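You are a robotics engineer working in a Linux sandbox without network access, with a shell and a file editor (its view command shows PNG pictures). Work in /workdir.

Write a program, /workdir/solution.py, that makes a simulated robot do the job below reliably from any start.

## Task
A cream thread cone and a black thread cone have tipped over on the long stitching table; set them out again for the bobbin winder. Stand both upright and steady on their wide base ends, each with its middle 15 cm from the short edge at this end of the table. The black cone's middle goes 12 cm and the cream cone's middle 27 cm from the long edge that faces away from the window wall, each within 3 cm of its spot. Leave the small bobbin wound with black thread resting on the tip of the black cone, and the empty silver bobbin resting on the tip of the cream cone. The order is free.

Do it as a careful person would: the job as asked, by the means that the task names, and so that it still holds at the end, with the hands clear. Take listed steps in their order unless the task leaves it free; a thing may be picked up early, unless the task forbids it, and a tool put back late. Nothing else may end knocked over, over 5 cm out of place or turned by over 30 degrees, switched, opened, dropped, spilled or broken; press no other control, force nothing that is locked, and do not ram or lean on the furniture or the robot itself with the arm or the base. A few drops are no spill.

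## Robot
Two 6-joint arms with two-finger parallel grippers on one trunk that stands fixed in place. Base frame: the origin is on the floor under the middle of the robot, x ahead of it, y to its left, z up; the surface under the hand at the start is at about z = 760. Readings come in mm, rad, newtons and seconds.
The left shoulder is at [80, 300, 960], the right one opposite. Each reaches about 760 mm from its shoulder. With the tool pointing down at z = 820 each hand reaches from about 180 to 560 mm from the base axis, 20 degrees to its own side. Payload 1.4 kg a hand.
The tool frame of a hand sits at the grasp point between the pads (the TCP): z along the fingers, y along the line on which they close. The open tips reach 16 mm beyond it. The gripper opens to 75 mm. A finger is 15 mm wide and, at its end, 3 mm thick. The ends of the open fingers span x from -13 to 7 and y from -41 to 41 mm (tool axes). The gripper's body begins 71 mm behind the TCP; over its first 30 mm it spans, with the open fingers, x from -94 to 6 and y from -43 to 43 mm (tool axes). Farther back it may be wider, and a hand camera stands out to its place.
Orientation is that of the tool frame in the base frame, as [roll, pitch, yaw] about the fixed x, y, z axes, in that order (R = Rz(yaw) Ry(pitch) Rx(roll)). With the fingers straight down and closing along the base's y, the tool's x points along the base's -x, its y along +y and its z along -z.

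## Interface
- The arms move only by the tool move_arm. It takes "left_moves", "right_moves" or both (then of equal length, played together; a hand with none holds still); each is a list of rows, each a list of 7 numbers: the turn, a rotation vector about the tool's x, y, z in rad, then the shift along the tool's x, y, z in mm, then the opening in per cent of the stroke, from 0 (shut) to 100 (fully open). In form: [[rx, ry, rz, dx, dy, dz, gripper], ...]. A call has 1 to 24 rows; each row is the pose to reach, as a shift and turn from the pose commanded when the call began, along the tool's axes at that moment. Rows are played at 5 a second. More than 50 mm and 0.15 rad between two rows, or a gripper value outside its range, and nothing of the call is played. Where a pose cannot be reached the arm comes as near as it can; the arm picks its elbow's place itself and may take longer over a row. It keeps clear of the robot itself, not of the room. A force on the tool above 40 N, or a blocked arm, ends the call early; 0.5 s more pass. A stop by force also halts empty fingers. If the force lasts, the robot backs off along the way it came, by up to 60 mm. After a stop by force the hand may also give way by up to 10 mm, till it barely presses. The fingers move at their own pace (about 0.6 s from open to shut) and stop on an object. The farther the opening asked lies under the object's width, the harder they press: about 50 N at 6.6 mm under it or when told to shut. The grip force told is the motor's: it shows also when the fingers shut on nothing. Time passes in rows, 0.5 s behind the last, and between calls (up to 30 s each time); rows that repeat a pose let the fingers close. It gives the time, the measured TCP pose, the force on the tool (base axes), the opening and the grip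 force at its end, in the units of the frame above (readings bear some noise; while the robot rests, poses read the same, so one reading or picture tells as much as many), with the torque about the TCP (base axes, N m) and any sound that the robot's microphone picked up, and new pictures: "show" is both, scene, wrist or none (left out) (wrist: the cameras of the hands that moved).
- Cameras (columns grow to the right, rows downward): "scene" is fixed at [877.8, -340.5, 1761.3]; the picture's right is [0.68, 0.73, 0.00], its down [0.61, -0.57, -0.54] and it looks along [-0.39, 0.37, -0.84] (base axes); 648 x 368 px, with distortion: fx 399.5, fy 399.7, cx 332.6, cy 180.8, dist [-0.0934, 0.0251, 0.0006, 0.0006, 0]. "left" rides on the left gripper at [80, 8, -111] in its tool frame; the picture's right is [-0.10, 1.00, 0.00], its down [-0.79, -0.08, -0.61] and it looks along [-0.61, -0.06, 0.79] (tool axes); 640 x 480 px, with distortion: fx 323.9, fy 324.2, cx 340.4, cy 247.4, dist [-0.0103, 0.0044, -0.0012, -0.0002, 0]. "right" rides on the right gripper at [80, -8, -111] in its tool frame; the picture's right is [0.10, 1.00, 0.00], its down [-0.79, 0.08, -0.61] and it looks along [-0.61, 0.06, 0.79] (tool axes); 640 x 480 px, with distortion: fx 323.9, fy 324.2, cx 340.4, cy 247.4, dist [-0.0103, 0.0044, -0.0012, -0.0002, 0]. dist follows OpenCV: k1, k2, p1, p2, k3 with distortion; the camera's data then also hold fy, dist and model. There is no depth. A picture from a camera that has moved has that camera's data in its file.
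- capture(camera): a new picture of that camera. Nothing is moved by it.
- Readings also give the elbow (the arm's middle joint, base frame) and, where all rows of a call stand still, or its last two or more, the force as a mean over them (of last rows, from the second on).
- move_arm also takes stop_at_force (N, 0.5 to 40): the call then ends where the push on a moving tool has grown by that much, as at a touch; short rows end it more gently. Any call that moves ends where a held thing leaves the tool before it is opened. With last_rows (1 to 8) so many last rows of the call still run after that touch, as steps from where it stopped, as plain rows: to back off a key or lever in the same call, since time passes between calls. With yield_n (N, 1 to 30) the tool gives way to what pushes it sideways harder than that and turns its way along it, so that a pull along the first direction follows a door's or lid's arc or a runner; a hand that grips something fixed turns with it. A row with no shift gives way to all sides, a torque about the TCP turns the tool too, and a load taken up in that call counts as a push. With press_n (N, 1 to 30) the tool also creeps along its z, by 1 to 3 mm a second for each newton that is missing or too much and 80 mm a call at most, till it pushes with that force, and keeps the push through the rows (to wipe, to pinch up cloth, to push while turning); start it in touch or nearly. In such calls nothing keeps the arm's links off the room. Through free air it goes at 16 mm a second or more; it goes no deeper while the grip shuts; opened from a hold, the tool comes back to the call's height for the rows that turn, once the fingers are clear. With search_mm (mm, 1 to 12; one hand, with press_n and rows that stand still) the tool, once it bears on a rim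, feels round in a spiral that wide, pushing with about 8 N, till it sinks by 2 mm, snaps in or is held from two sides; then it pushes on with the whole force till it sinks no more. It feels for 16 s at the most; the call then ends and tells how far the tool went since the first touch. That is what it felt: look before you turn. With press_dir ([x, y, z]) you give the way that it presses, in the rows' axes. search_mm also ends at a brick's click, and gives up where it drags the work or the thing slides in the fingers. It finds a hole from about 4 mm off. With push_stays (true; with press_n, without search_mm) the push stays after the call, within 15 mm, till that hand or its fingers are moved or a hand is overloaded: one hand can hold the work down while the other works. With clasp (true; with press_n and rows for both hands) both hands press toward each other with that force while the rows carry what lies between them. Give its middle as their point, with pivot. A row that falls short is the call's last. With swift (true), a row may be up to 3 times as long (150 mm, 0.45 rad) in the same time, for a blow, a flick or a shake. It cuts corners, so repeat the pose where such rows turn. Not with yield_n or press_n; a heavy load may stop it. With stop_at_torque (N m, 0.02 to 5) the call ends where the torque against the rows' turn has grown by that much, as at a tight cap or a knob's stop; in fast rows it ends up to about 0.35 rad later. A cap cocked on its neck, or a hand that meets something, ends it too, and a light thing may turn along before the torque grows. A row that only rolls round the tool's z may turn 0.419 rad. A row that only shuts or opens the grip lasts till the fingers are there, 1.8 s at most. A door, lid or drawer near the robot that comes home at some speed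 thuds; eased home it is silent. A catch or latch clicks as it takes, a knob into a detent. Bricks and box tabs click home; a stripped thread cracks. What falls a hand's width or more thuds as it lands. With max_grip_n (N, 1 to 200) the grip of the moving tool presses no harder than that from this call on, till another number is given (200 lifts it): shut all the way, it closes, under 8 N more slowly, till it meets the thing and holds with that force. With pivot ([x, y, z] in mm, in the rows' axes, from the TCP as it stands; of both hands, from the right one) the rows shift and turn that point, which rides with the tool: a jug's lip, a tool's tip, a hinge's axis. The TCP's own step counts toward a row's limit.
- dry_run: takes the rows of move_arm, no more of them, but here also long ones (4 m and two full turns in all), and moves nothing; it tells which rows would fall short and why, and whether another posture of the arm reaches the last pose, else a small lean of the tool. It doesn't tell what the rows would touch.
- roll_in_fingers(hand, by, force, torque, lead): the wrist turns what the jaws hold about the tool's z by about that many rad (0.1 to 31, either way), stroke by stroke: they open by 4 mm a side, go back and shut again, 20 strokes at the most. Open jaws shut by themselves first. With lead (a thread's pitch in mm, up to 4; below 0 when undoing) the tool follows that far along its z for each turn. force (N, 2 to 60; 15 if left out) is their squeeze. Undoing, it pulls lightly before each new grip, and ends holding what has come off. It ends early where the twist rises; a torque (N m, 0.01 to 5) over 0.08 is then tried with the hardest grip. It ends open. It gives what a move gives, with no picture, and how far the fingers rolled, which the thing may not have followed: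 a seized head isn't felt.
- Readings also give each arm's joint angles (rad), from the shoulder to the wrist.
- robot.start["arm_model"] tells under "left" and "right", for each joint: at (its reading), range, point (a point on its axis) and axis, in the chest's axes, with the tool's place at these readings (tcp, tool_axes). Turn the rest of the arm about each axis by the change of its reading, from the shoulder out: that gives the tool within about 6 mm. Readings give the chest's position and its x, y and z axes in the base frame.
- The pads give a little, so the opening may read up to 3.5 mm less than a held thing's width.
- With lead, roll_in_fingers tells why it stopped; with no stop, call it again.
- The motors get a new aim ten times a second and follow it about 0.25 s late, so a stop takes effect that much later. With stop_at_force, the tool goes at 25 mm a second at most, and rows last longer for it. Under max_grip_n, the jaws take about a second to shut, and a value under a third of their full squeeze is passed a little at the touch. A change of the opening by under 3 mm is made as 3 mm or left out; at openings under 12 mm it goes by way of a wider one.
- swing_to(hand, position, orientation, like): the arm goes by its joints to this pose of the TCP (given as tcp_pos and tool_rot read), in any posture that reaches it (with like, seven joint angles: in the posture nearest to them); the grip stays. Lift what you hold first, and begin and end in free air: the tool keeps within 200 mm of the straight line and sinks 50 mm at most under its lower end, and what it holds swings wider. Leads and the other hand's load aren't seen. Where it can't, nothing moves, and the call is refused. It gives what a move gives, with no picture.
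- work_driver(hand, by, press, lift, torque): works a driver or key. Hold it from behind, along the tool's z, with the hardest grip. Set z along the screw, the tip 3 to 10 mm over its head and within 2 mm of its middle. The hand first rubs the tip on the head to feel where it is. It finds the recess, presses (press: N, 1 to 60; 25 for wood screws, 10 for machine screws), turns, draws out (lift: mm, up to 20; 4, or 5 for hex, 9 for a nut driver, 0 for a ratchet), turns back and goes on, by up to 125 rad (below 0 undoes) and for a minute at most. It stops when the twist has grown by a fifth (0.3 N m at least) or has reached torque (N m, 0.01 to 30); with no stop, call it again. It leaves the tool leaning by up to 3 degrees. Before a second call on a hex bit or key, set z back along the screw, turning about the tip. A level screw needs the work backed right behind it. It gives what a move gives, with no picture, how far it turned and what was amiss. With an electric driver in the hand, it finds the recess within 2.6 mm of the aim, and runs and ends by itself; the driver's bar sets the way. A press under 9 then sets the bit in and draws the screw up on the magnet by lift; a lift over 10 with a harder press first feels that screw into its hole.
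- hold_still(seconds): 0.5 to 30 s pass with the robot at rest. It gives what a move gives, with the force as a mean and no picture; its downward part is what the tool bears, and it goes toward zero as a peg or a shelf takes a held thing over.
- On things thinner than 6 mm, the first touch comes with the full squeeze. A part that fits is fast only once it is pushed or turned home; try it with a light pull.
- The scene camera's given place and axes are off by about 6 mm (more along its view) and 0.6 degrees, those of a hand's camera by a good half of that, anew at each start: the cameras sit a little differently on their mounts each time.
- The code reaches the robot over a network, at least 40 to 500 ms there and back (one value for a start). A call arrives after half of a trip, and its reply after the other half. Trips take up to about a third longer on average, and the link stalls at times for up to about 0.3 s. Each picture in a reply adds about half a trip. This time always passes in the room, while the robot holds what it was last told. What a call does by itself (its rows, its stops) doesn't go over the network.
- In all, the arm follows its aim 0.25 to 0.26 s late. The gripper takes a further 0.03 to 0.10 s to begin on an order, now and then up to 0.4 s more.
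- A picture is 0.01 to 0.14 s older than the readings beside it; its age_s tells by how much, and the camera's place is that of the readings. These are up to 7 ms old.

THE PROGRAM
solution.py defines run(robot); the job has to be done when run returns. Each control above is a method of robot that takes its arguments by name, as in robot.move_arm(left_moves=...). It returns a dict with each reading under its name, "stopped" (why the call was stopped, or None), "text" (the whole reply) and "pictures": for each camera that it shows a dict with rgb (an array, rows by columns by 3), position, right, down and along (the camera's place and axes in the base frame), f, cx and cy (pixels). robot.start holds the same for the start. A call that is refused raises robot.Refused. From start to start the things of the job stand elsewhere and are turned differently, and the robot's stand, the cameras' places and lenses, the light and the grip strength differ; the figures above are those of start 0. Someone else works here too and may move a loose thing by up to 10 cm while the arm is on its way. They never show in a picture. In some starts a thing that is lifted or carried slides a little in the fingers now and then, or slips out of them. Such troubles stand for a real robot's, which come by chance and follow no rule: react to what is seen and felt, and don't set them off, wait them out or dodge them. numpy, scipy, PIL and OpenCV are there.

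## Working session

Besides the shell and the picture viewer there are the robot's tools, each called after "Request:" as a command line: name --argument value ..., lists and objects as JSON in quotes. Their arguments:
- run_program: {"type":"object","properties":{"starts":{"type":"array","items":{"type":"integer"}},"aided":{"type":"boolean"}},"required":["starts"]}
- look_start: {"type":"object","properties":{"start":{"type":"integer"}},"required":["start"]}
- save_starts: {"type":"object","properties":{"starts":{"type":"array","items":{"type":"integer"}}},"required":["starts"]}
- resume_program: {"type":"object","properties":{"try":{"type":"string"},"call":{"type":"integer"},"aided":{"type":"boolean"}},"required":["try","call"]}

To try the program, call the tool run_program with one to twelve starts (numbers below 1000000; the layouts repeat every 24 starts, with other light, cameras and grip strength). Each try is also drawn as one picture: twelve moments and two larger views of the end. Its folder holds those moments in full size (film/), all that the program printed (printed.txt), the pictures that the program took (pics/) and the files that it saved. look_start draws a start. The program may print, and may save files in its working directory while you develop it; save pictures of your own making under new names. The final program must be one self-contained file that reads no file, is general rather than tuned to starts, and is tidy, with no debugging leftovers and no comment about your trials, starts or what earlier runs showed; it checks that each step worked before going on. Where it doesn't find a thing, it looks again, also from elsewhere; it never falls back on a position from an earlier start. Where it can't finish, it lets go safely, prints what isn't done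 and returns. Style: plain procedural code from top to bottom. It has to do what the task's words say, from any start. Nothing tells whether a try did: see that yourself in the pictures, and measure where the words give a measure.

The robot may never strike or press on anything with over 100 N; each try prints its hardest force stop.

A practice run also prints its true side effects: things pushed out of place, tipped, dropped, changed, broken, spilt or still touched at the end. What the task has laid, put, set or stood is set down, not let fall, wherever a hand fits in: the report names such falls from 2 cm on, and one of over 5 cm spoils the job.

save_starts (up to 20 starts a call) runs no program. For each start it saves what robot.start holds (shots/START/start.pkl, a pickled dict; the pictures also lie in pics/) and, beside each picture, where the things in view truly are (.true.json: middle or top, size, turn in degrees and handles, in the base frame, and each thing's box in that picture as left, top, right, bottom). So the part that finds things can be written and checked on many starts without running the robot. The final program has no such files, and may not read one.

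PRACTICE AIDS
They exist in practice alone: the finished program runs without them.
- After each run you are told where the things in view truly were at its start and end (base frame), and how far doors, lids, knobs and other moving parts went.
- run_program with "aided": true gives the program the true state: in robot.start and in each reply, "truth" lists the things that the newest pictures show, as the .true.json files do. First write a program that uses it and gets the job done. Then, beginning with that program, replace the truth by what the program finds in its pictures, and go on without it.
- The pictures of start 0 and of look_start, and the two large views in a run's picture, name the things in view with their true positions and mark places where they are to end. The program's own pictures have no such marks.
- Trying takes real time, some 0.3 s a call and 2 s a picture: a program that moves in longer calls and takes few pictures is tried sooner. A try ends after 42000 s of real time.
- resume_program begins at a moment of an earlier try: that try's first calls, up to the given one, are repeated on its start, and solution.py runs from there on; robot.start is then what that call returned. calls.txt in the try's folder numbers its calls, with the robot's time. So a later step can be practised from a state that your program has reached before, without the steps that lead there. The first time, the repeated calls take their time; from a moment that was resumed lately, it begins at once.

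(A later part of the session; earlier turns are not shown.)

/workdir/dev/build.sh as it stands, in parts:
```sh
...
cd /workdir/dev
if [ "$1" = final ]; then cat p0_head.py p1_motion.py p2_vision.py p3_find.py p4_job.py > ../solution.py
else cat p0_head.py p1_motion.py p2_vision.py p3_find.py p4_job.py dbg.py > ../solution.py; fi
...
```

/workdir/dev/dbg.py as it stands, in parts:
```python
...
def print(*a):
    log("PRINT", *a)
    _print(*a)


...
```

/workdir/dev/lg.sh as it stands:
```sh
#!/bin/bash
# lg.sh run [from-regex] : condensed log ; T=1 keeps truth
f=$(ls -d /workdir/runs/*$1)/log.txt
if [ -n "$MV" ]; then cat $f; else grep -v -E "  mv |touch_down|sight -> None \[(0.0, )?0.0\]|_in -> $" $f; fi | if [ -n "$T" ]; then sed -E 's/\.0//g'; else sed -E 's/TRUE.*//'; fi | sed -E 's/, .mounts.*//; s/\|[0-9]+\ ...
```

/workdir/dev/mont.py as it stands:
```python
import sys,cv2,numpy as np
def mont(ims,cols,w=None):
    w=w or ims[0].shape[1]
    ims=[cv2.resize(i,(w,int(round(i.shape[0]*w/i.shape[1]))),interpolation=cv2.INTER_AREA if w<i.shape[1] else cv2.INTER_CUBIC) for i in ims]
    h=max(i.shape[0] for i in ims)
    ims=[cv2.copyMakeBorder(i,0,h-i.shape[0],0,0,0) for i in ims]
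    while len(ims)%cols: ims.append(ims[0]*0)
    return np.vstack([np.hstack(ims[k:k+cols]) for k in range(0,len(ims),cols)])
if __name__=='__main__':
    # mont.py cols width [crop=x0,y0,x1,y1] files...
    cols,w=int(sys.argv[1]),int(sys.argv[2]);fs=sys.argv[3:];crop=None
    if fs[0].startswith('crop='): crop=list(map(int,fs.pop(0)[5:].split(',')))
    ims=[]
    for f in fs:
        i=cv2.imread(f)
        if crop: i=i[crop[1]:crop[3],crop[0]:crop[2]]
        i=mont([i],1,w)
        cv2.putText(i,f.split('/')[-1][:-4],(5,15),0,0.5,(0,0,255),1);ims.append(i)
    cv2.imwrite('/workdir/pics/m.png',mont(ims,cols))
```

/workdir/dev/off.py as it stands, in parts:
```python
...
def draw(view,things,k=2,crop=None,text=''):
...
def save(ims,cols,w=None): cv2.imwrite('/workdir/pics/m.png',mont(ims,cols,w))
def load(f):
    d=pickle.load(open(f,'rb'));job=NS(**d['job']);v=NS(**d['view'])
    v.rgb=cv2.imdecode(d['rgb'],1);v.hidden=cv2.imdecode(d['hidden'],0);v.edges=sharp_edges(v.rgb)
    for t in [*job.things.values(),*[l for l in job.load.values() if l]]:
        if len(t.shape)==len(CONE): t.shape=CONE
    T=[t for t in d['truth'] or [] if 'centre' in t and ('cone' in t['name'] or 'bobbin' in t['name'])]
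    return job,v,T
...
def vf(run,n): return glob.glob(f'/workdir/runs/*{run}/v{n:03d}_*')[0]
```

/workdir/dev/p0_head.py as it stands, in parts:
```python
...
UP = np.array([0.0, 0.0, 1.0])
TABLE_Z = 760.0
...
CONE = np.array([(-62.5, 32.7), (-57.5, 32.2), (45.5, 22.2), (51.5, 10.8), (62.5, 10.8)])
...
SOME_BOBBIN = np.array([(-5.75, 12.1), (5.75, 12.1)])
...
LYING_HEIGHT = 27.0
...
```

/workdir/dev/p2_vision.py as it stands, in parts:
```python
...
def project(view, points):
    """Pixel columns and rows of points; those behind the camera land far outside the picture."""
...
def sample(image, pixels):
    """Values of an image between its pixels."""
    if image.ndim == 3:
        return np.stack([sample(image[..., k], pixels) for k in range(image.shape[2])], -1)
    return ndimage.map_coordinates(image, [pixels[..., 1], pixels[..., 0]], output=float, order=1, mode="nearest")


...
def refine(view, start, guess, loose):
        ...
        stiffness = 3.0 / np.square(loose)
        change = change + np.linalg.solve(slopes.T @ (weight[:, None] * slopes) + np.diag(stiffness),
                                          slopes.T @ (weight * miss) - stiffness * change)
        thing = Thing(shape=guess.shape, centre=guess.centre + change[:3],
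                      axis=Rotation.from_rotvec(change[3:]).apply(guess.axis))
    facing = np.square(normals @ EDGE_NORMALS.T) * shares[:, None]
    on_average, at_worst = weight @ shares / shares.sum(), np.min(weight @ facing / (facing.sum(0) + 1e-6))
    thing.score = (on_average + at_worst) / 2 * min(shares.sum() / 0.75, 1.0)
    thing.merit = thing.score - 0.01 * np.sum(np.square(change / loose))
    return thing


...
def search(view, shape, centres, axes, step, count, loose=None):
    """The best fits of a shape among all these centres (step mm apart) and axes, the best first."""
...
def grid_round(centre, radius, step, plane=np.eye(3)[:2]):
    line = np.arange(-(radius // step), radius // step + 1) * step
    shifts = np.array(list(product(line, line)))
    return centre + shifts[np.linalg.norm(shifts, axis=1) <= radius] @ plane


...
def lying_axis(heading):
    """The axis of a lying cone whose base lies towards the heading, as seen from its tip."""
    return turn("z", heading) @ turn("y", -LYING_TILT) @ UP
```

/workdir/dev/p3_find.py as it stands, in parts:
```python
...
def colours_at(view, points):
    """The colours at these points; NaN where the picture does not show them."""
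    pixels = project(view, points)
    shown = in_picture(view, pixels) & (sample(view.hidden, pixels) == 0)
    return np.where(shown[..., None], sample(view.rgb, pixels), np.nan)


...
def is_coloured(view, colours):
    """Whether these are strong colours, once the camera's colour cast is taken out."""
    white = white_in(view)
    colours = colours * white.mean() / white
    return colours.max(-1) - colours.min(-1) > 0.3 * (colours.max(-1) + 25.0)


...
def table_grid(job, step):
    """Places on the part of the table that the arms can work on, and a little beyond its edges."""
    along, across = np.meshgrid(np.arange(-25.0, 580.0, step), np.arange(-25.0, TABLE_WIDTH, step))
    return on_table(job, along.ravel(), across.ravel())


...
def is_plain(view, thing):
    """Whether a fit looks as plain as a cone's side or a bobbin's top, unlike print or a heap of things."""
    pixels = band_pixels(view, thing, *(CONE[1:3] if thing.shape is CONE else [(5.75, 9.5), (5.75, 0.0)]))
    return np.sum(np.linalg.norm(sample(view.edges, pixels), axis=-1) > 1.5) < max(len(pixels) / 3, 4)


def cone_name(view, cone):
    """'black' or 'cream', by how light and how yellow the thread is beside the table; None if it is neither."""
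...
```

```bash
cd /workdir/dev; export OMP_NUM_THREADS=1 OPENBLAS_NUM_THREADS=1
T=1 W=230 ./lg.sh 018_start125 '^\[2[789][0-9]\]' | head -50; echo; T=1 W=230 ./lg.sh 018_start126 | grep -B14 -A3 "no room" | head -80
```

```text
[6]   LOOK 0 scene find_table [] TRUE thread [633, -50, 787] 96; thread [629, 69, 787] 96; empty  [672, -270, 766] 0; bobbin [398, -40, 765] 0
[6] table_in -> (([262.3, 154.6, 760. ]), (0.7537417088620958))
[11]   LOOK 1 right survey [6] TRUE thread [633, -50, 787] 96; thread [629, 69, 787] 96; empty  [672, -270, 766] 0; bobbin [398, -40, 765] 0
[11] cones_in -> (0.56 [614.6 -82.2 767. ] ax [-100    2   -3])cream
[11] bobbins_in -> (0.72 [ 637.8 -296.9  752.2] ax [  1   1 100]) (0.59 [393.  -54.6 746.8] ax [  2   2 100])
[11] take_in -> (['cream', 'wound', 'empty'], 'clutter', 10
[20]   LOOK 2 right survey [9] TRUE thread [633, -50, 787] 96; thread [629, 69, 787] 96; empty  [672, -270, 766] 0; bobbin [398, -40, 765] 0
[20] cones_in -> (0.61 [620.4 -69.7 775.2] ax [-100    1   -1])cream
[20] bobbins_in -> (0.71 [ 641.6 -285.9  761.6] ax [  0   1 100])
[20] take_in -> (['cream', 'wound'], 'clutter', 10
[28]   LOOK 3 right survey [8] TRUE thread [633, -50, 787] 96; thread [629, 69, 787] 96; empty  [672, -270, 766] 0; bobbin [398, -40, 765] 0
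[28] cones_in -> (0.67 [627.7  61.8 772. ] ax [-100    5   -2])black (0.61 [624.4 -59.3 774.3] ax [-100    1   -1])cream
[28] bobbins_in -> (0.49 [ 640.9 -276.1  764.1] ax [  0   0 100])
[28] take_in -> (['black', 'cream', 'wound'], 'clutter', 9
[28] attend_to === black
[28] pick_up === empty ['aside']
[28] plan_grasp -> empty ['aside'] right cost -2.33 [391.2 -55.  757.7] head 12 lean 15 op 48 room 41
[37]   LOOK 4 right hover_over [11] TRUE thread [633, -50, 787] 96; thread [629, 69, 787] 96; empty  [672, -270, 766] 0; bobbin [398, -40, 765] 0
[37] bobbins_in -> (0.74 [398.3 -54.3 751.8] ax [  2   1 100])
[37] take_in -> (['empty'], 'clutter', 0
[37] plan_grasp -> empty ['aside'] right cost -2.46 [396.5 -54.7 762.7] head 12 lean 15 op 48 room 41
[45]   LOOK 5 right hover_over [2] TRUE thread [633, -50, 787] 96; thread [629, 69, 787] 96; empty  [672, -270, 766] 0; bobbin [398, -40, 765] 0
[45] sight -> (0.75 [406.2 -48.4 753.9] ax [  6   3 100]) moved [7.8 6.  2.2]
[48]   LOOK 6 right reach_round [1] TRUE thread [633, -50, 787] 96; thread [629, 69, 787] 96; empty  [672, -270, 766] 0; bobbin [398, -40, 765] 0
[48] sight -> (0.73 [406.3 -46.7 756.4] ax [  6   3 100]) moved [0.2 1.7 2.5]
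[52]   LOOK 7 right reach_round [5] TRUE thread [633, -50, 787] 96; thread [629, 69, 787] 96; empty  [672, -270, 766] 0; bobbin [398, -40, 765] 0
[52] sight -> (0.65 [407.3 -45.9 756. ] ax [  6   2 100]) moved [ 0.9  0.8 -0.5]
[58]   LOOK 8 right reach_round [3] TRUE thread [633, -50, 787] 96; thread [629, 69, 787] 96; empty  [672, -270, 766] 0; bobbin [398, -40, 765] 0
[58] sight -> (0.64 [406.9 -45.4 756.1] ax [  6   3 100]) moved [ 6.3  2.7 -6.4]
[58] reach_round -> (00 [ 0.2  1.5 11.6] ax [-31   1 -95])
[62] name_by_feel -> ('empty', 22.7, 'wound')
[64]   LOOK 9 right check_load [2] TRUE thread [633, -50, 787] 96; thread [629, 69, 787] 96; empty  [672, -270, 766] 0; bobbin [399, -41, 792] 0
[64] check_load -> ('(00 [-2.3  0.1 15.4] ax [-31   1 -95])', [(0.69)])
[64] put_aside === right
[68]   LOOK 10 right check_load [1] TRUE thread [633, -50, 787] 96; thread [629, 69, 787] 96; empty  [672, -270, 766] 0; bobbin [471, -273, 803] 1
[68] check_load -> ('(00 [-3.1 -0.1 16.1] ax [-30   2 -95])', [(0.71)])
[68] carry -> aside [ 466.7 -273.2  780.3] head 4 lean 15
[74] let_go === right
[78] pick_up === black ['spot']
[78] plan_grasp -> black ['spot'] left cost -3.13 [613.8  62.4 774.8] head -3 lean 45 op 75 room 13
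[87]   LOOK 11 left hover_over [1] TRUE thread [633, -50, 787] 96; thread [629, 69, 787] 96; empty  [672, -270, 766] 0; bobbin [470, -272, 765] 0
[87] cones_in -> (0.66 [624.2  67.2 788.5] ax [-100   -1   -5])black
[87] take_in -> (['black'], 'clutter', 3
[87] plan_grasp -> black ['spot'] left cost -3.57 [610.3  67.1 790.9] head 0 lean 45 op 75 room 29
[94]   LOOK 12 left hover_over [11] TRUE thread [633, -50, 787] 96; thread [629, 69, 787] 96; empty  [672, -270, 766] 0; bobbin [470, -272, 765] 0
[94] sight -> (0.46 [631.3 -52.2 787.1] ax [-100    0   -5]) moved [ 6.9  7.1 12.8]
[94] sight -> (0.58 [626.3  67.9 787.6] ax [-100   -1   -6]) moved [ 2.1  0.7 -0.9]
[98]   LOOK 13 left reach_round [2] TRUE thread [633, -50, 787] 96; thread [629, 69, 787] 96; empty  [672, -270, 766] 0; bobbin [470, -272, 765] 0
[98] sight -> (0.64 [628.2  70.3 786.9] ax [-100   -1   -6]) moved [ 1.9  2.3 -0.7]
[100]   LOOK 14 left reach_round [1] TRUE thread [633, -50, 787] 96; thread [629, 69, 787] 96; empty  [672, -270, 766] 0; bobbin [470, -272, 765] 0

[239]   LOOK 39 left check_load [10] TRUE thread [400, -168, 822] 0; thread [401, -22, 869] 3; empty  [574, -169, 766] 0; bobbin [406, -97, 765] 0
[239] check_load -> ('(00 [11.3  0.4 21.5] ax [-31  -6 -95])', [(0.6)])
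[239] carry -> spot [407.4 -12.6 846.4] head 0 lean 18
[243]   LOOK 40 scene align_with_scene [] TRUE thread [400, -168, 822] 0; thread [400, -21, 824] 3; empty  [574, -169, 766] 0; bobbin [406, -97, 765] 0
[243] align_with_scene -> (True, 'shift', ([18.1, 12.1,  0. ]), 'corner', ([253.2, 113.1, 760. ]), {'black': ([-0.8, -4.2])})
[243] let_go === left
[249] check_cone === black left
[249]   LOOK 41 left check_cone [6] TRUE thread [400, -168, 822] 0; thread [399, -23, 822] 0; empty  [574, -169, 766] 0; bobbin [406, -97, 765] 0
[249] sight -> (0.47 [401.4  -7.5 819.1] ax [  0  -7 100]) moved [-0.7  3.1 -0.5]
[249] check_spot === black 17
[255]   LOOK 42 scene align_with_scene [] TRUE thread [400, -168, 822] 0; thread [399, -23, 822] 0; empty  [574, -169, 766] 0; bobbin [406, -97, 765] 0
[255] align_with_scene -> (True, 'shift', ([17.7, 15.2,  0. ]), 'corner', ([252.7, 116.1, 760. ]), {'black': ([-0.5, -2.6])})
[255] attend_to === wound
[255] pick_up === wound ['tip', 'aside']
[255] PRINT Setback: there is no room to take the wound bobbin.
[255] recover === 
[255] attend_to === empty
[255] pick_up === empty ['tip', 'aside']
--
[309] place_over_tip -> ((903.2), ([-1.5, -1.6, -1.7]))
[309] let_go === right
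[314] check_bobbin === empty right
[314]   LOOK 54 right check_bobbin [4] TRUE thread [401, -168, 822] 0; thread [399, -23, 822] 0; empty  [403, -166, 891] 0; bobbin [406, -97, 765] 0
[314] sight -> (0.40 [ 408.6 -158.7  833.5] ax [  3  -3 100]) moved [6.  2.3 4.7]
[314] bobbin_on_tip -> (0.65 [ 402.7 -159.5  896.8] ax [  4  -3 100]) off [-8.1  1.1 -4.9]
[314] attend_to === wound
[314] hunt === wound
[318]   LOOK 55 right hunt [2] TRUE thread [401, -168, 822] 0; thread [399, -23, 822] 0; empty  [403, -166, 891] 0; bobbin [406, -97, 765] 0
[318] sight -> (0.46 [ 403.8 -156.   830.9] ax [  3  -7 100]) moved [-4.8  2.7 -2.6]
[318] sight -> (0.57 [406.7  -5.3 824.8] ax [ -3  -5 100]) moved [5.3 2.2 5.7]
[318] bobbins_in -> (0.68 [414.3 -80.8 762. ] ax [ -1  -1 100])
[318] take_in -> (['wound'], 'clutter', 0
[318] pick_up === wound ['tip', 'aside']
[318] PRINT Setback: there is no room to take the wound bobbin.
[318] recover === 
[318] attend_to === wound
[318] hunt === wound
--
[333]   LOOK 58 right hover_over [12] TRUE thread [401, -168, 822] 0; thread [399, -19, 825] 4; empty  [403, -166, 891] 0; bobbin [406, -97, 765] 0
[333] sight -> (0.47 [ 395.9 -156.   833.8] ax [ -5  -3 100]) moved [-12.7   2.7   0.2]
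[333] sight -> (0.62 [396.3 -13.1 830.4] ax [ -4   3 100]) moved [-5.1 -5.6 11.2]
[333] sight -> (0.62 [411.6 -88.7 760.7] ax [ -6  -1 100]) moved [-1.5 -7.2 -1.6]
[333] plan_grasp -> wound ['tip', 'aside'] right cost -0.14 [409.8 -89.5 771.6] head 24 lean 15 op 38 room -3
[338]   LOOK 59 right hover_over [9] TRUE thread [401, -168, 822] 0; thread [397, -24, 822] 0; empty  [403, -166, 891] 0; bobbin [406, -97, 765] 0
[338] sight -> (0.37 [ 394.5 -162.6  834.7] ax [ -6  -5 100]) moved [-1.4 -6.6  0.9]
[338] sight -> (0.41 [395.6 -17.6 829.4] ax [ -4  -4 100]) moved [-0.7 -4.5 -1. ]
[338] sight -> (0.74 [410.3 -86.1 763.1] ax [ -7  -4 100]) moved [-1.2  2.7  2.3]
[338] plan_grasp -> wound ['tip', 'aside'] right cost -0.52 [408.6 -85.3 773.9] head -24 lean 15 op 38 room -2
[343]   LOOK 60 right hover_over [7] TRUE thread [401, -168, 822] 0; thread [397, -24, 823] 0; empty  [403, -166, 891] 0; bobbin [406, -97, 765] 0
[343] sight -> (0.44 [ 394.7 -152.2  834. ] ax [ -6  -2 100]) moved [ 0.2 10.4 -0.6]
[343] sight -> (0.63 [393.3 -15.7 828. ] ax [ -3  -4 100]) moved [-2.4  1.9 -1.4]
[343] sight -> (0.66 [410.5 -87.4 761.1] ax [ -7  -2 100]) moved [ 0.2 -1.4 -2. ]
[343] PRINT Setback: there is no room to take the wound bobbin.
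[343] recover === 
[346] attend_to === wound
[346] hunt === woundawk: warning: escape sequence `\[' treated as plain `['
awk: warning: escape sequence `\]' treated as plain `]'
```

```bash
cd /workdir/dev; T=1 W=200 ./lg.sh 018_start126 2>/dev/null | grep -E "===|LOOK.*(survey|hover)|bobbins_in|take_in|plan_grasp|PRINT" | head -44; echo ......; T=1 W=200 ./lg.sh 018_start126 '^.346' 2>/dev/null | head -40
```

```text
[10]   LOOK 1 right survey [7] TRUE thread [633, -100, 787] 96; thread [634, 15, 787] 96; empty  [579, -157, 766] 0; bobbin [404, -97, 765] 0
[10] bobbins_in -> (0.70 [ 596.3 -144.1  778. ] ax [ -1  -2 100]) (0.65 [422.2 -78.2 765.8] ax [ -1   0 100])
[10] take_in -> (['cream', 'black', 'wound', 'empty'], 'clutter', 0
[19]   LOOK 2 right survey [1] TRUE thread [633, -100, 787] 96; thread [634, 15, 787] 96; empty  [579, -157, 766] 0; bobbin [404, -97, 765] 0; thread [817, -340, 822] 0
[19] bobbins_in -> (0.83 [417.7 -83.7 758.7] ax [ -3  -2 100]) (0.81 [ 586.1 -152.7  781.3] ax [  1  -1 100])
[19] take_in -> (['cream', 'empty', 'wound'], 'clutter', 1
[27]   LOOK 3 right survey [4] TRUE thread [633, -100, 787] 96; thread [634, 15, 787] 96; empty  [579, -157, 766] 0; bobbin [404, -97, 765] 0; thread [817, -340, 822] 0; thread [897, -340, 822] 0
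[27] bobbins_in -> (0.82 [ 584.5 -156.3  784. ] ax [  0   0 100])
[27] take_in -> (['cream', 'black', 'wound'], 'clutter', 2
[27] attend_to === black
[27] pick_up === empty ['aside']
[27] plan_grasp -> empty ['aside'] right cost -2.44 [415.9 -84.1 769.6] head 12 lean 15 op 48 room 41
[35]   LOOK 4 right hover_over [2] TRUE thread [633, -100, 787] 96; thread [634, 15, 787] 96; empty  [579, -157, 766] 0; bobbin [404, -97, 765] 0
[35] bobbins_in -> (0.77 [410.9 -81.5 762.4] ax [ -3  -2 100])
[35] take_in -> (['black', 'cream', 'empty'], 'clutter', 0
[35] plan_grasp -> empty ['aside'] right cost -2.46 [409.1 -81.9 773.3] head 12 lean 15 op 48 room 41
[42]   LOOK 5 right hover_over [4] TRUE thread [633, -100, 787] 96; thread [634, 15, 787] 96; empty  [579, -157, 766] 0; bobbin [404, -97, 765] 0
[62] PRINT Setback: the right arm stopped: stopped in row 6 (right hand): the held thing left the tool; the commanded pose is now the measured one.
[62] recover === 
[65] attend_to === cream
[65] pick_up === cream ['spot']
[65] plan_grasp -> cream ['spot'] right cost -3.61 [620.  -88.7 800.5] head 2 lean 45 op 75 room 29
[68]   LOOK 9 right hover_over [5] TRUE thread [633, -100, 787] 96; thread [634, 15, 787] 96; empty  [579, -157, 766] 0; bobbin [406, -97, 765] 0; thread [817, -340, 822] 0; thread [897, -340, 822] 0
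[68] bobbins_in -> (0.78 [ 578.6 -146.2  778.3] ax [ -3  -1 100])
[68] take_in -> (['black', 'cream', 'empty'], 'clutter', 0
[68] plan_grasp -> cream ['spot'] right cost -3.56 [621.8 -93.5 799.1] head 1 lean 45 op 75 room 31
[76]   LOOK 10 right hover_over [6] TRUE thread [633, -100, 787] 96; thread [634, 15, 787] 96; empty  [579, -157, 766] 0; bobbin [406, -97, 765] 0; thread [817, -340, 822] 0; thread [897, -340, 822] 0
[92] PRINT Setback: the right arm stopped: stopped in row 12 (right hand): the held thing left the tool; the commanded pose is now the measured one.
[92] recover === 
[94] attend_to === black
[94] pick_up === black ['spot', 'aside']
[94] plan_grasp -> black ['spot', 'aside'] left cost -3.40 [621.7  24.7 803. ] head 2 lean 45 op 75 room 41
[104]   LOOK 14 left hover_over [10] TRUE thread [540, -118, 787] 96; thread [634, 15, 787] 96; empty  [574, -169, 766] 0; bobbin [406, -97, 765] 0
[104] take_in -> (['black'], 'clutter', 14
[104] plan_grasp -> black ['spot', 'aside'] left cost -3.49 [617.8  23.3 780.4] head -2 lean 45 op 75 room 19
[110]   LOOK 15 left hover_over [19] TRUE thread [540, -118, 787] 96; thread [634, 15, 787] 96; empty  [574, -169, 766] 0; bobbin [406, -97, 765] 0; thread [817, -340, 822] 0
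[137] let_go === left
[142] check_cone === black left
[142] check_spot === black 17
[148] PRINT Setback: the black cone stands 17 mm off its spot.
[148] recover === 
[148] attend_to === cream
[148] hunt === cream
[153] bobbins_in -> (0.76 [ 576.4 -160.2  778.4] ax [ -1   0 100])
......
[346] attend_to === wound
[346] hunt === wound
[350]   LOOK 61 right hunt [11] TRUE thread [401, -168, 822] 0; thread [397, -24, 822] 0; empty  [403, -166, 891] 0; bobbin [406, -97, 765] 0
[350] sight -> (0.50 [ 396.8 -153.6  831.8] ax [ -6  -5 100]) moved [ 2.1 -1.4 -2.3]
[350] sight -> (0.50 [400.1  -6.5 835.2] ax [ -6  -7 100]) moved [6.8 9.2 7.2]
[350] bobbins_in -> (0.66 [415.6 -77.  766.9] ax [ -2  -2 100])
[350] take_in -> (['wound'], 'clutter', 4
[350] pick_up === wound ['tip', 'aside']
[350] plan_grasp -> wound ['tip', 'aside'] right cost -0.44 [413.9 -76.2 777.8] head -24 lean 15 op 48 room -4
[354]   LOOK 62 right hover_over [10] TRUE thread [401, -168, 822] 0; thread [397, -24, 822] 0; empty  [403, -166, 891] 0; bobbin [406, -97, 765] 0
[354] sight -> (0.50 [ 406.3 -154.8  818.5] ax [  3  -5 100]) moved [ 11.6  -2.6 -15.5]
[354] sight -> (0.57 [400.9  -7.  830.1] ax [ -4  -6 100]) moved [7.6 8.7 2.1]
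[354] bobbins_in -> (0.69 [413.8 -80.1 763.6] ax [ -3  -2 100])
[354] take_in -> (['wound'], 'clutter', 5
[354] plan_grasp -> wound ['tip', 'aside'] right cost -0.46 [412.1 -79.3 774.5] head -24 lean 15 op 48 room -4
[360]   LOOK 63 right hover_over [14] TRUE thread [401, -168, 822] 0; thread [398, -24, 822] 0; empty  [403, -166, 891] 0; bobbin [406, -97, 765] 0
[360] sight -> (0.55 [ 395.8 -153.8  833.5] ax [ -5  -2 100]) moved [ 1.1 -1.7 -0.6]
[360] sight -> (0.64 [395.6 -16.7 827.5] ax [ -4  -5 100]) moved [ 2.4 -1.  -0.5]
[360] sight -> (0.70 [410.4 -89.  760.7] ax [ -5  -1 100]) moved [-3.4 -9.  -2.9]
[360] plan_grasp -> wound ['tip', 'aside'] right cost -0.13 [408.7 -89.8 771.6] head 24 lean 15 op 38 room -5
[365]   LOOK 64 right hover_over [1] TRUE thread [401, -168, 822] 0; thread [398, -24, 822] 0; empty  [403, -166, 891] 0; bobbin [406, -97, 765] 0
[365] sight -> None [(0.33), (0.34), (0.2)]
[365] sight -> (0.38 [396.5 -17.  830.7] ax [-7 -9 99]) moved [ 0.9 -0.2  3.2]
[365] sight -> (0.68 [410.2 -86.2 762.9] ax [ -7  -3 100]) moved [-0.2  2.9  2.1]
[368]   LOOK 65 right reach_round [8] TRUE thread [401, -168, 822] 0; thread [398, -24, 823] 0; empty  [403, -166, 891] 0; bobbin [406, -97, 765] 0
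[368] sight -> (0.68 [408.6 -85.  762.1] ax [-10  -5  99]) moved [-1.6  1.2 -0.8]
[372]   LOOK 66 right reach_round [1] TRUE thread [401, -168, 822] 0; thread [397, -24, 822] 0; empty  [403, -166, 891] 0; bobbin [406, -97, 765] 0
[372] sight -> (0.62 [408.1 -84.7 761.1] ax [ -5  -5 100]) moved [-0.5  0.3 -1. ]
[378]   LOOK 67 right reach_round [8] TRUE thread [400, -169, 822] 0; thread [396, -24, 823] 0; empty  [403, -167, 891] 0; bobbin [406, -97, 765] 0
[378] sight -> (0.62 [408.6 -84.7 761.9] ax [ -4  -5 100]) moved [ 6.2  3.2 -5.4]
[378] reach_round -> (00 [ 1.6  0.6 11.2] ax [-21  -3 -98])
[381] name_by_feel -> ('wound', 23.2, 'wound')
[383]   LOOK 68 right check_load [14] TRUE thread [400, -169, 822] 0; thread [396, -24, 822] 0; empty  [403, -167, 891] 0; bobbin [405, -97, 792] 0
[383] check_load -> ('(00 [ 1.  -0.3 12.3] ax [-22  -4 -98])', [(0.7)])
[388]   LOOK 69 right check_load [6] TRUE thread [400, -169, 822] 0; thread [396, -24, 822] 0; empty  [403, -167, 891] 0; bobbin [396, -32, 930] 4
[388] check_load -> ('(00 [-0.1  0.2 12.4] ax [-21  -4 -98])', [(0.68)])
[388] carry -> tip [390.3 -22.7 910.7] head -0 lean 13
[388]   LOOK 70 right check_load [3] TRUE thread [400, -169, 822] 0; thread [396, -24, 822] 0; empty  [403, -167, 891] 0; bobbin [395, -32, 930] 4
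[388] check_load -> ('(00 [-0.1  0.3 12.5] ax [-21  -4 -98])', [(0.68)])
[388] sight -> (0.57 [394.5  -8.7 829.3] ax [ -4  -5 100]) moved [-2.   8.3 -1.4]
```

```bash
cd /workdir/dev; T=1 W=200 ./lg.sh 018_start125 '^.29[0-9]' 2>/dev/null | head -40
```

```text
[294]   LOOK 51 right hover_over [2] TRUE thread [398, -140, 822] 0; thread [407, 36, 822] 0; empty  [672, -270, 766] 0; bobbin [410, 36, 890] 0; thread [960, -290, 822] 0; thread [1040, -290, 822] 0
[294] sight -> (0.68 [ 667.2 -270.1  759. ] ax [  8  -1 100]) moved [9.1 4.4 5.1]
[298]   LOOK 52 right reach_round [50, 3] TRUE thread [398, -140, 822] 0; thread [407, 36, 822] 0; empty  [672, -270, 766] 0; bobbin [410, 36, 890] 0; thread [960, -290, 822] 0; thread [1040, -290, 82
[298] sight -> (0.66 [ 670.  -269.5  760. ] ax [  9  -1 100]) moved [2.8 0.6 1. ]
[302]   LOOK 53 right reach_round [3] TRUE thread [398, -140, 822] 0; thread [407, 36, 822] 0; empty  [672, -270, 766] 0; bobbin [410, 36, 890] 0; thread [960, -290, 822] 0; thread [1040, -290, 822] 0
[302] sight -> (0.49 [ 673.6 -269.1  758.2] ax [  8   0 100]) moved [ 3.6  0.4 -1.8]
[302] reach_round -> (00 [ 0.4  0.  12.6] ax [-57  -2 -82])
[306] name_by_feel -> ('empty', 24.9, 'empty')
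[308]   LOOK 54 right check_load [3] TRUE thread [398, -140, 822] 0; thread [407, 36, 822] 0; empty  [666, -270, 785] 1; bobbin [410, 36, 890] 0; thread [960, -290, 822] 0; thread [1040, -290, 822] 0
[308] check_load -> ('(00 [-2.  -0.1 17.2] ax [-58  -3 -81])', [(0.58)])
[314]   LOOK 55 right check_load [7] TRUE thread [398, -140, 822] 0; thread [407, 36, 822] 0; empty  [391, -142, 933] 5; bobbin [410, 36, 890] 0
[314] check_load -> ('(00 [-2.1 -0.1 17.2] ax [-58  -3 -82])', [(0.68)])
[314] carry -> tip [ 384.1 -148.5  901.9] head 4 lean 36
[314]   LOOK 56 right check_load [5] TRUE thread [398, -140, 822] 0; thread [407, 36, 822] 0; empty  [391, -142, 933] 5; bobbin [410, 36, 890] 0
[314] check_load -> ('(00 [-2.1 -0.1 17.2] ax [-58  -3 -82])', [(0.68)])
[314] sight -> None [(0.3), (0.19), (0.15)]
[314] PRINT Setback: the cream cone is not where it was.
[314] recover === 
[314] put_aside === right
[319]   LOOK 57 right check_load [5] TRUE thread [398, -140, 822] 0; thread [407, 36, 822] 0; empty  [450, -311, 813] 5; bobbin [410, 36, 890] 0
[319] check_load -> ('(00 [-2.6 -0.  17.9] ax [-58  -3 -81])', [(0.61)])
[319] carry -> aside [ 443.7 -310.8  778.8] head 4 lean 36
[325] let_go === right
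[332] attend_to === cream
[332] hunt === cream
[335]   LOOK 58 right hunt [8] TRUE thread [398, -140, 822] 0; thread [407, 36, 822] 0; empty  [457, -311, 766] 0; bobbin [410, 36, 890] 0
[335] sight -> (0.51 [412.   30.2 808. ] ax [  7  -1 100]) moved [  7.2   9.4 -15. ]
[335] bobbins_in -> (0.68 [ 431.1 -319.5  771.8] ax [  2   2 100])
[335] take_in -> (['empty'], 'clutter', 12
[345]   LOOK 59 right hunt [8] TRUE thread [398, -140, 822] 0; thread [407, 36, 822] 0; empty  [457, -311, 766] 0; bobbin [410, 36, 890] 0
[345] take_in -> ([], 'clutter', 10
[351]   LOOK 60 right hunt [7] TRUE thread [398, -140, 822] 0; thread [407, 36, 822] 0; empty  [457, -311, 766] 0; bobbin [410, 36, 890] 0
[351] sight -> None [(0.24), (0.24), (06)]
[351] take_in -> ([], 'clutter', 8
[358]   LOOK 61 right hunt [4] TRUE thread [398, -140, 822] 0; thread [407, 36, 822] 0; empty  [457, -311, 766] 0; bobbin [410, 36, 890] 0
[358] sight -> (0.52 [408.6  24.8 800.9] ax [  9   3 100]) moved [  3.7   4.1 -22.1]
[358] bobbins_in -> (0.72 [ 429.  -326.9  763.1] ax [  0   2 100])
[358] take_in -> (['empty'], 'clutter', 11
[367]   LOOK 62 right hunt [11] TRUE thread [398, -140, 822] 0; thread [407, 36, 822] 0; empty  [457, -311, 766] 0; bobbin [410, 36, 890] 0
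[367] sight -> (0.44 [415.9  31.1 812.8] ax [ 10  -1 100]) moved [ 11.   10.3 -10.2]
```

```bash
cd /workdir/dev; export OMP_NUM_THREADS=1 OPENBLAS_NUM_THREADS=1; cat sv.py; python3 sv.py 018_start125 3 530 56 58 59 60 61 62
```

```text
from off import *
# sv.py run cols width n1 n2 ... ; draws beliefs
ims=[]
for n in sys.argv[4:]:
    run,n=(n.split(':') if ':' in n else (sys.argv[1],n))
    f=vf(run,int(n));job,v,T=load(f)
    th=list(job.things.values())+[placed(l,*read_pose(job,h)) for h,l in job.load.items() if l]
    th=[t for t in th if (t.centre-v.position)@v.axes[2]>40] if not os.environ.get('RAW') else []
    ims.append(draw(v,th,1,None,f.split('start')[-1][:-4]))
save(ims,int(sys.argv[2]),int(sys.argv[3]))
```

View /workdir/pics/m.png

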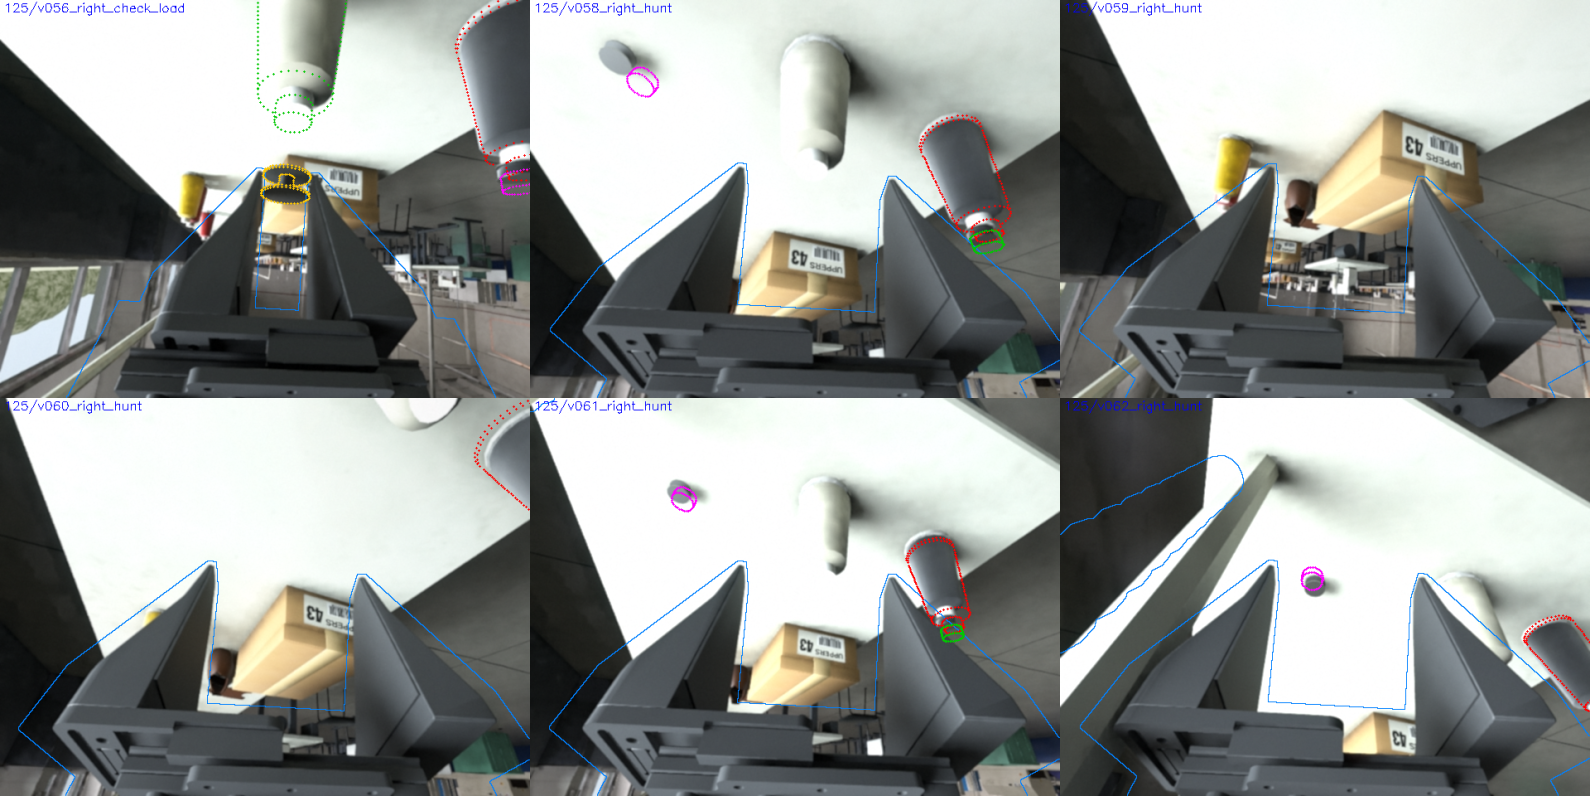

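```bash
cd /workdir/dev; export OMP_NUM_THREADS=1 OPENBLAS_NUM_THREADS=1; cat > t55.py <<'EOF'
from off import *
ims=[]
for n in (56,58,61):
    job,v,T=load(vf('018_start125',n))
    c=np.array(T[0]['centre'],float)
    r=search(v,CONE,grid_round(c,70.,6.),[UP],6.,3)
    print(n,[(round(x.score,2),x.centre-c,(100*x.axis).round(),is_plain(v,x),cone_name(v,x)) for x in r])
    r2=search(v,CONE,grid_round(c,70.,6.),[UP],6.,3,np.array([15,15,15,.1,.1,.2]))
    print(n,[(round(x.score,2),x.centre-c,(100*x.axis).round(),is_plain(v,x),cone_name(v,x)) for x in r2])
    px=project(v,r[0].centre)
    ims+=[draw(v,r[:1],2,(*px,200,240)),draw(v,r2[:1],2,(*px,200,240))]
    e=np.clip(np.linalg.norm(v.edges,axis=-1)*100,0,255).astype(np.uint8)
    ims.append(cv2.getRectSubPix(cv2.resize(np.dstack([e]*3),None,fx=2,fy=2),(400,480),tuple(2*px)))
save(ims,3)
EOF
python3 t55.py
```

```text
56 [(np.float64(0.19), array([63.6,  4.5, -1.9]), array([  4.,  -3., 100.]), np.True_, 'cream'), (np.float64(0.26), array([21. , -5.5, 16.2]), array([  9.,   1., 100.]), np.True_, 'cream'), (np.float64(0.15), array([ 3.9, -7.6,  2.8]), array([  1.,   0., 100.]), np.True_, 'cream')]
56 [(np.float64(0.3), array([-6.4, -8.9, -7.2]), array([  6.,   1., 100.]), np.True_, 'cream'), (np.float64(0.27), array([20.5, -5.6, 15.9]), array([11.,  1., 99.]), np.True_, 'cream'), (np.float64(0.19), array([63. ,  4.5, -2. ]), array([  5.,  -2., 100.]), np.True_, 'cream')]
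58 [(np.float64(0.44), array([ -8.5, -11.9,   0.8]), array([  1.,   0., 100.]), np.True_, 'cream'), (np.float64(0.16), array([-20.5, -15.9,  -5.9]), array([ -8.,  -3., 100.]), np.True_, 'cream'), (np.float64(0.15), array([ 0.7, -8.9,  7.7]), array([  4.,   1., 100.]), np.True_, 'cream')]
58 [(np.float64(0.44), array([ -8.5, -11.9,   0.8]), array([  1.,   0., 100.]), np.True_, 'cream'), (np.float64(0.32), array([-11.5, -13. ,   1.7]), array([ -4.,  -2., 100.]), np.True_, 'cream'), (np.float64(0.15), array([-0.1, -9.2,  7.4]), array([  6.,   2., 100.]), np.True_, 'cream')]
61 [(np.float64(0.32), array([-17. , -19.2,  -2.6]), array([  5.,   1., 100.]), np.True_, 'cream'), (np.float64(0.11), array([-34.8, -26.4,  -6.5]), array([ -0.,  -1., 100.]), np.True_, 'cream'), (np.float64(0.1), array([-21.4,   9.3,  -6. ]), array([  0.,  -5., 100.]), np.True_, 'cream')]
61 [(np.float64(0.32), array([-15.7, -18.4,  -4.6]), array([  6.,   2., 100.]), np.True_, 'cream'), (np.float64(0.11), array([-34.3, -26.1,  -7. ]), array([ -0.,  -1., 100.]), np.True_, 'cream'), (np.float64(0.1), array([-20.4,   9.7,  -7.2]), array([  1.,  -5., 100.]), np.True_, 'cream')]
```

View /workdir/pics/m.png

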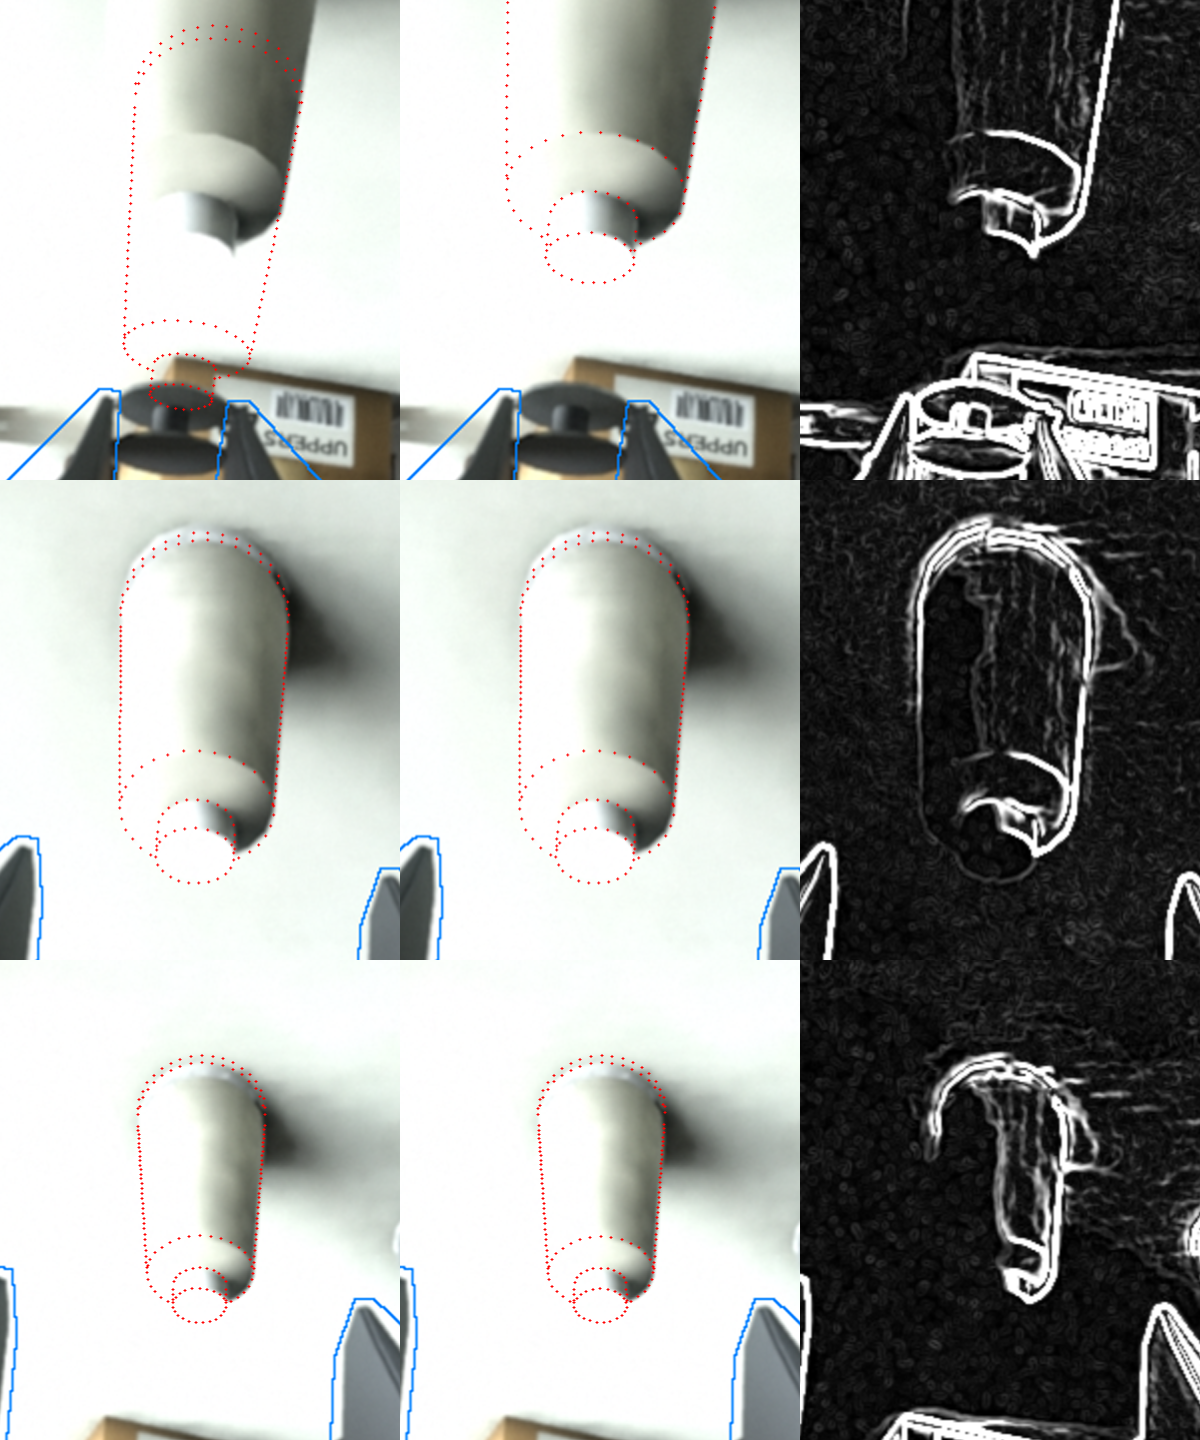

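```bash
cd /workdir/dev; export OMP_NUM_THREADS=1 OPENBLAS_NUM_THREADS=1; ls ../runs | tr '\n' ' '; ls ../runs/01[1-8]_*/v*.pkl | sed -E 's/.*v[0-9]+_(left|right|scene)_//' | sort | uniq -c
cat > t56.py <<'EOF'
from off import *
import off
part=int(sys.argv[1])
src=open('p2_vision.py').read().replace("    thing.merit = thing.score -","    thing.dbg=(pixels,normals,shares,weight)\n    thing.merit = thing.score -")
exec(compile(src,'p2x','exec'),vars(off)); search=off.search
files=[f for f in sorted(glob.glob('/workdir/runs/01[1235678]_*/v*.pkl')) if '_scene_' not in f and not any(k in f for k in ('check_load','reach_round','place_over'))]
rng=np.random.default_rng(0);rng.shuffle(files);files=files[:520][part::2]
out=[]
for f in files:
    job,v,T=load(f)
    if not T or job.held: continue
    def in_sight(places): return places[np.linalg.norm(places - v.position, axis=1) < 2.0 * (v.position[2] - TABLE_Z) + 60.0]
    places=in_sight(table_grid(job,6.0))
    colours = colours_at(v, places + LYING_HEIGHT * UP)
    grey = places[np.isfinite(colours[:, 0]) & ~is_coloured(v, colours)]
    lying = [lying_axis(heading) for heading in np.radians(np.arange(0, 360, 9))]
    C=search(v, CONE, grey + LYING_HEIGHT * UP, lying, 6.0, 6)+ search(v, CONE, places + CONE[-1, 0] * UP, [UP], 6.0, 3)
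    B=search(v, SOME_BOBBIN, in_sight(table_grid(job,2.5)) + SOME_BOBBIN[-1, 0] * UP, [UP], 2.5, 7)
    g=cv2.GaussianBlur(v.rgb.mean(2),(0,0),1.0);top=np.percentile(g,99.5)
    for x in C+B:
        if hasattr(x,'dbg'):
            px,nr=x.dbg[:2]
            x.level=np.minimum(sample(g,px+2*nr),sample(g,px-2*nr))/top
            x.plain=is_plain(v,x);x.name=cone_name(v,x) if x.shape is CONE else None
    out.append((f,v.position,T,[x for x in C if hasattr(x,'dbg')],[x for x in B if hasattr(x,'dbg')]))
    pickle.dump(out,open(f'glare{part}.pkl','wb'))
EOF
(timeout 1500 python3 t56.py 0 > /tmp/g0.txt 2>&1 &) ; timeout 560 python3 t56.py 1 2>&1 | tail -3; ls -la glare*.pkl
```

```text
003_start0 004_start0 005_start3 006_start12 006_start3 007_start3 008_start11 008_start13 008_start27 008_start35 008_start37 008_start51 009_start13 010_start13 011_start48 011_start49 011_start50 011_start52 012_start53 012_start54 012_start55 012_start56 012_start57 012_start58 012_start59 012_start60 012_start61 012_start62 013_start63 013_start64 013_start65 013_start66 013_start67 013_start68 013_start69 013_start70 013_start71 013_start75 014_start100 014_start101 014_start105 014_start106 014_start96 014_start97 014_start98 014_start99 015_start105 016_start105 016_start98 017_start100 017_start106 017_start107 017_start129 018_start120 018_start121 018_start123 018_start125 018_start126 018_start127 018_start128 018_start132     110 align_with_scene.pkl
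     54 check_bobbin.pkl
     39 check_cone.pkl
    271 check_load.pkl
     47 find_table.pkl
    504 hover_over.pkl
    157 hunt.pkl
    494 reach_round.pkl
    166 run.pkl
     66 survey.pkl
-rw-r--r-- 1 agent agent 14842005 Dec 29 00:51 glare0.pkl
-rw-r--r-- 1 agent agent 14906447 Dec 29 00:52 glare1.pkl
```

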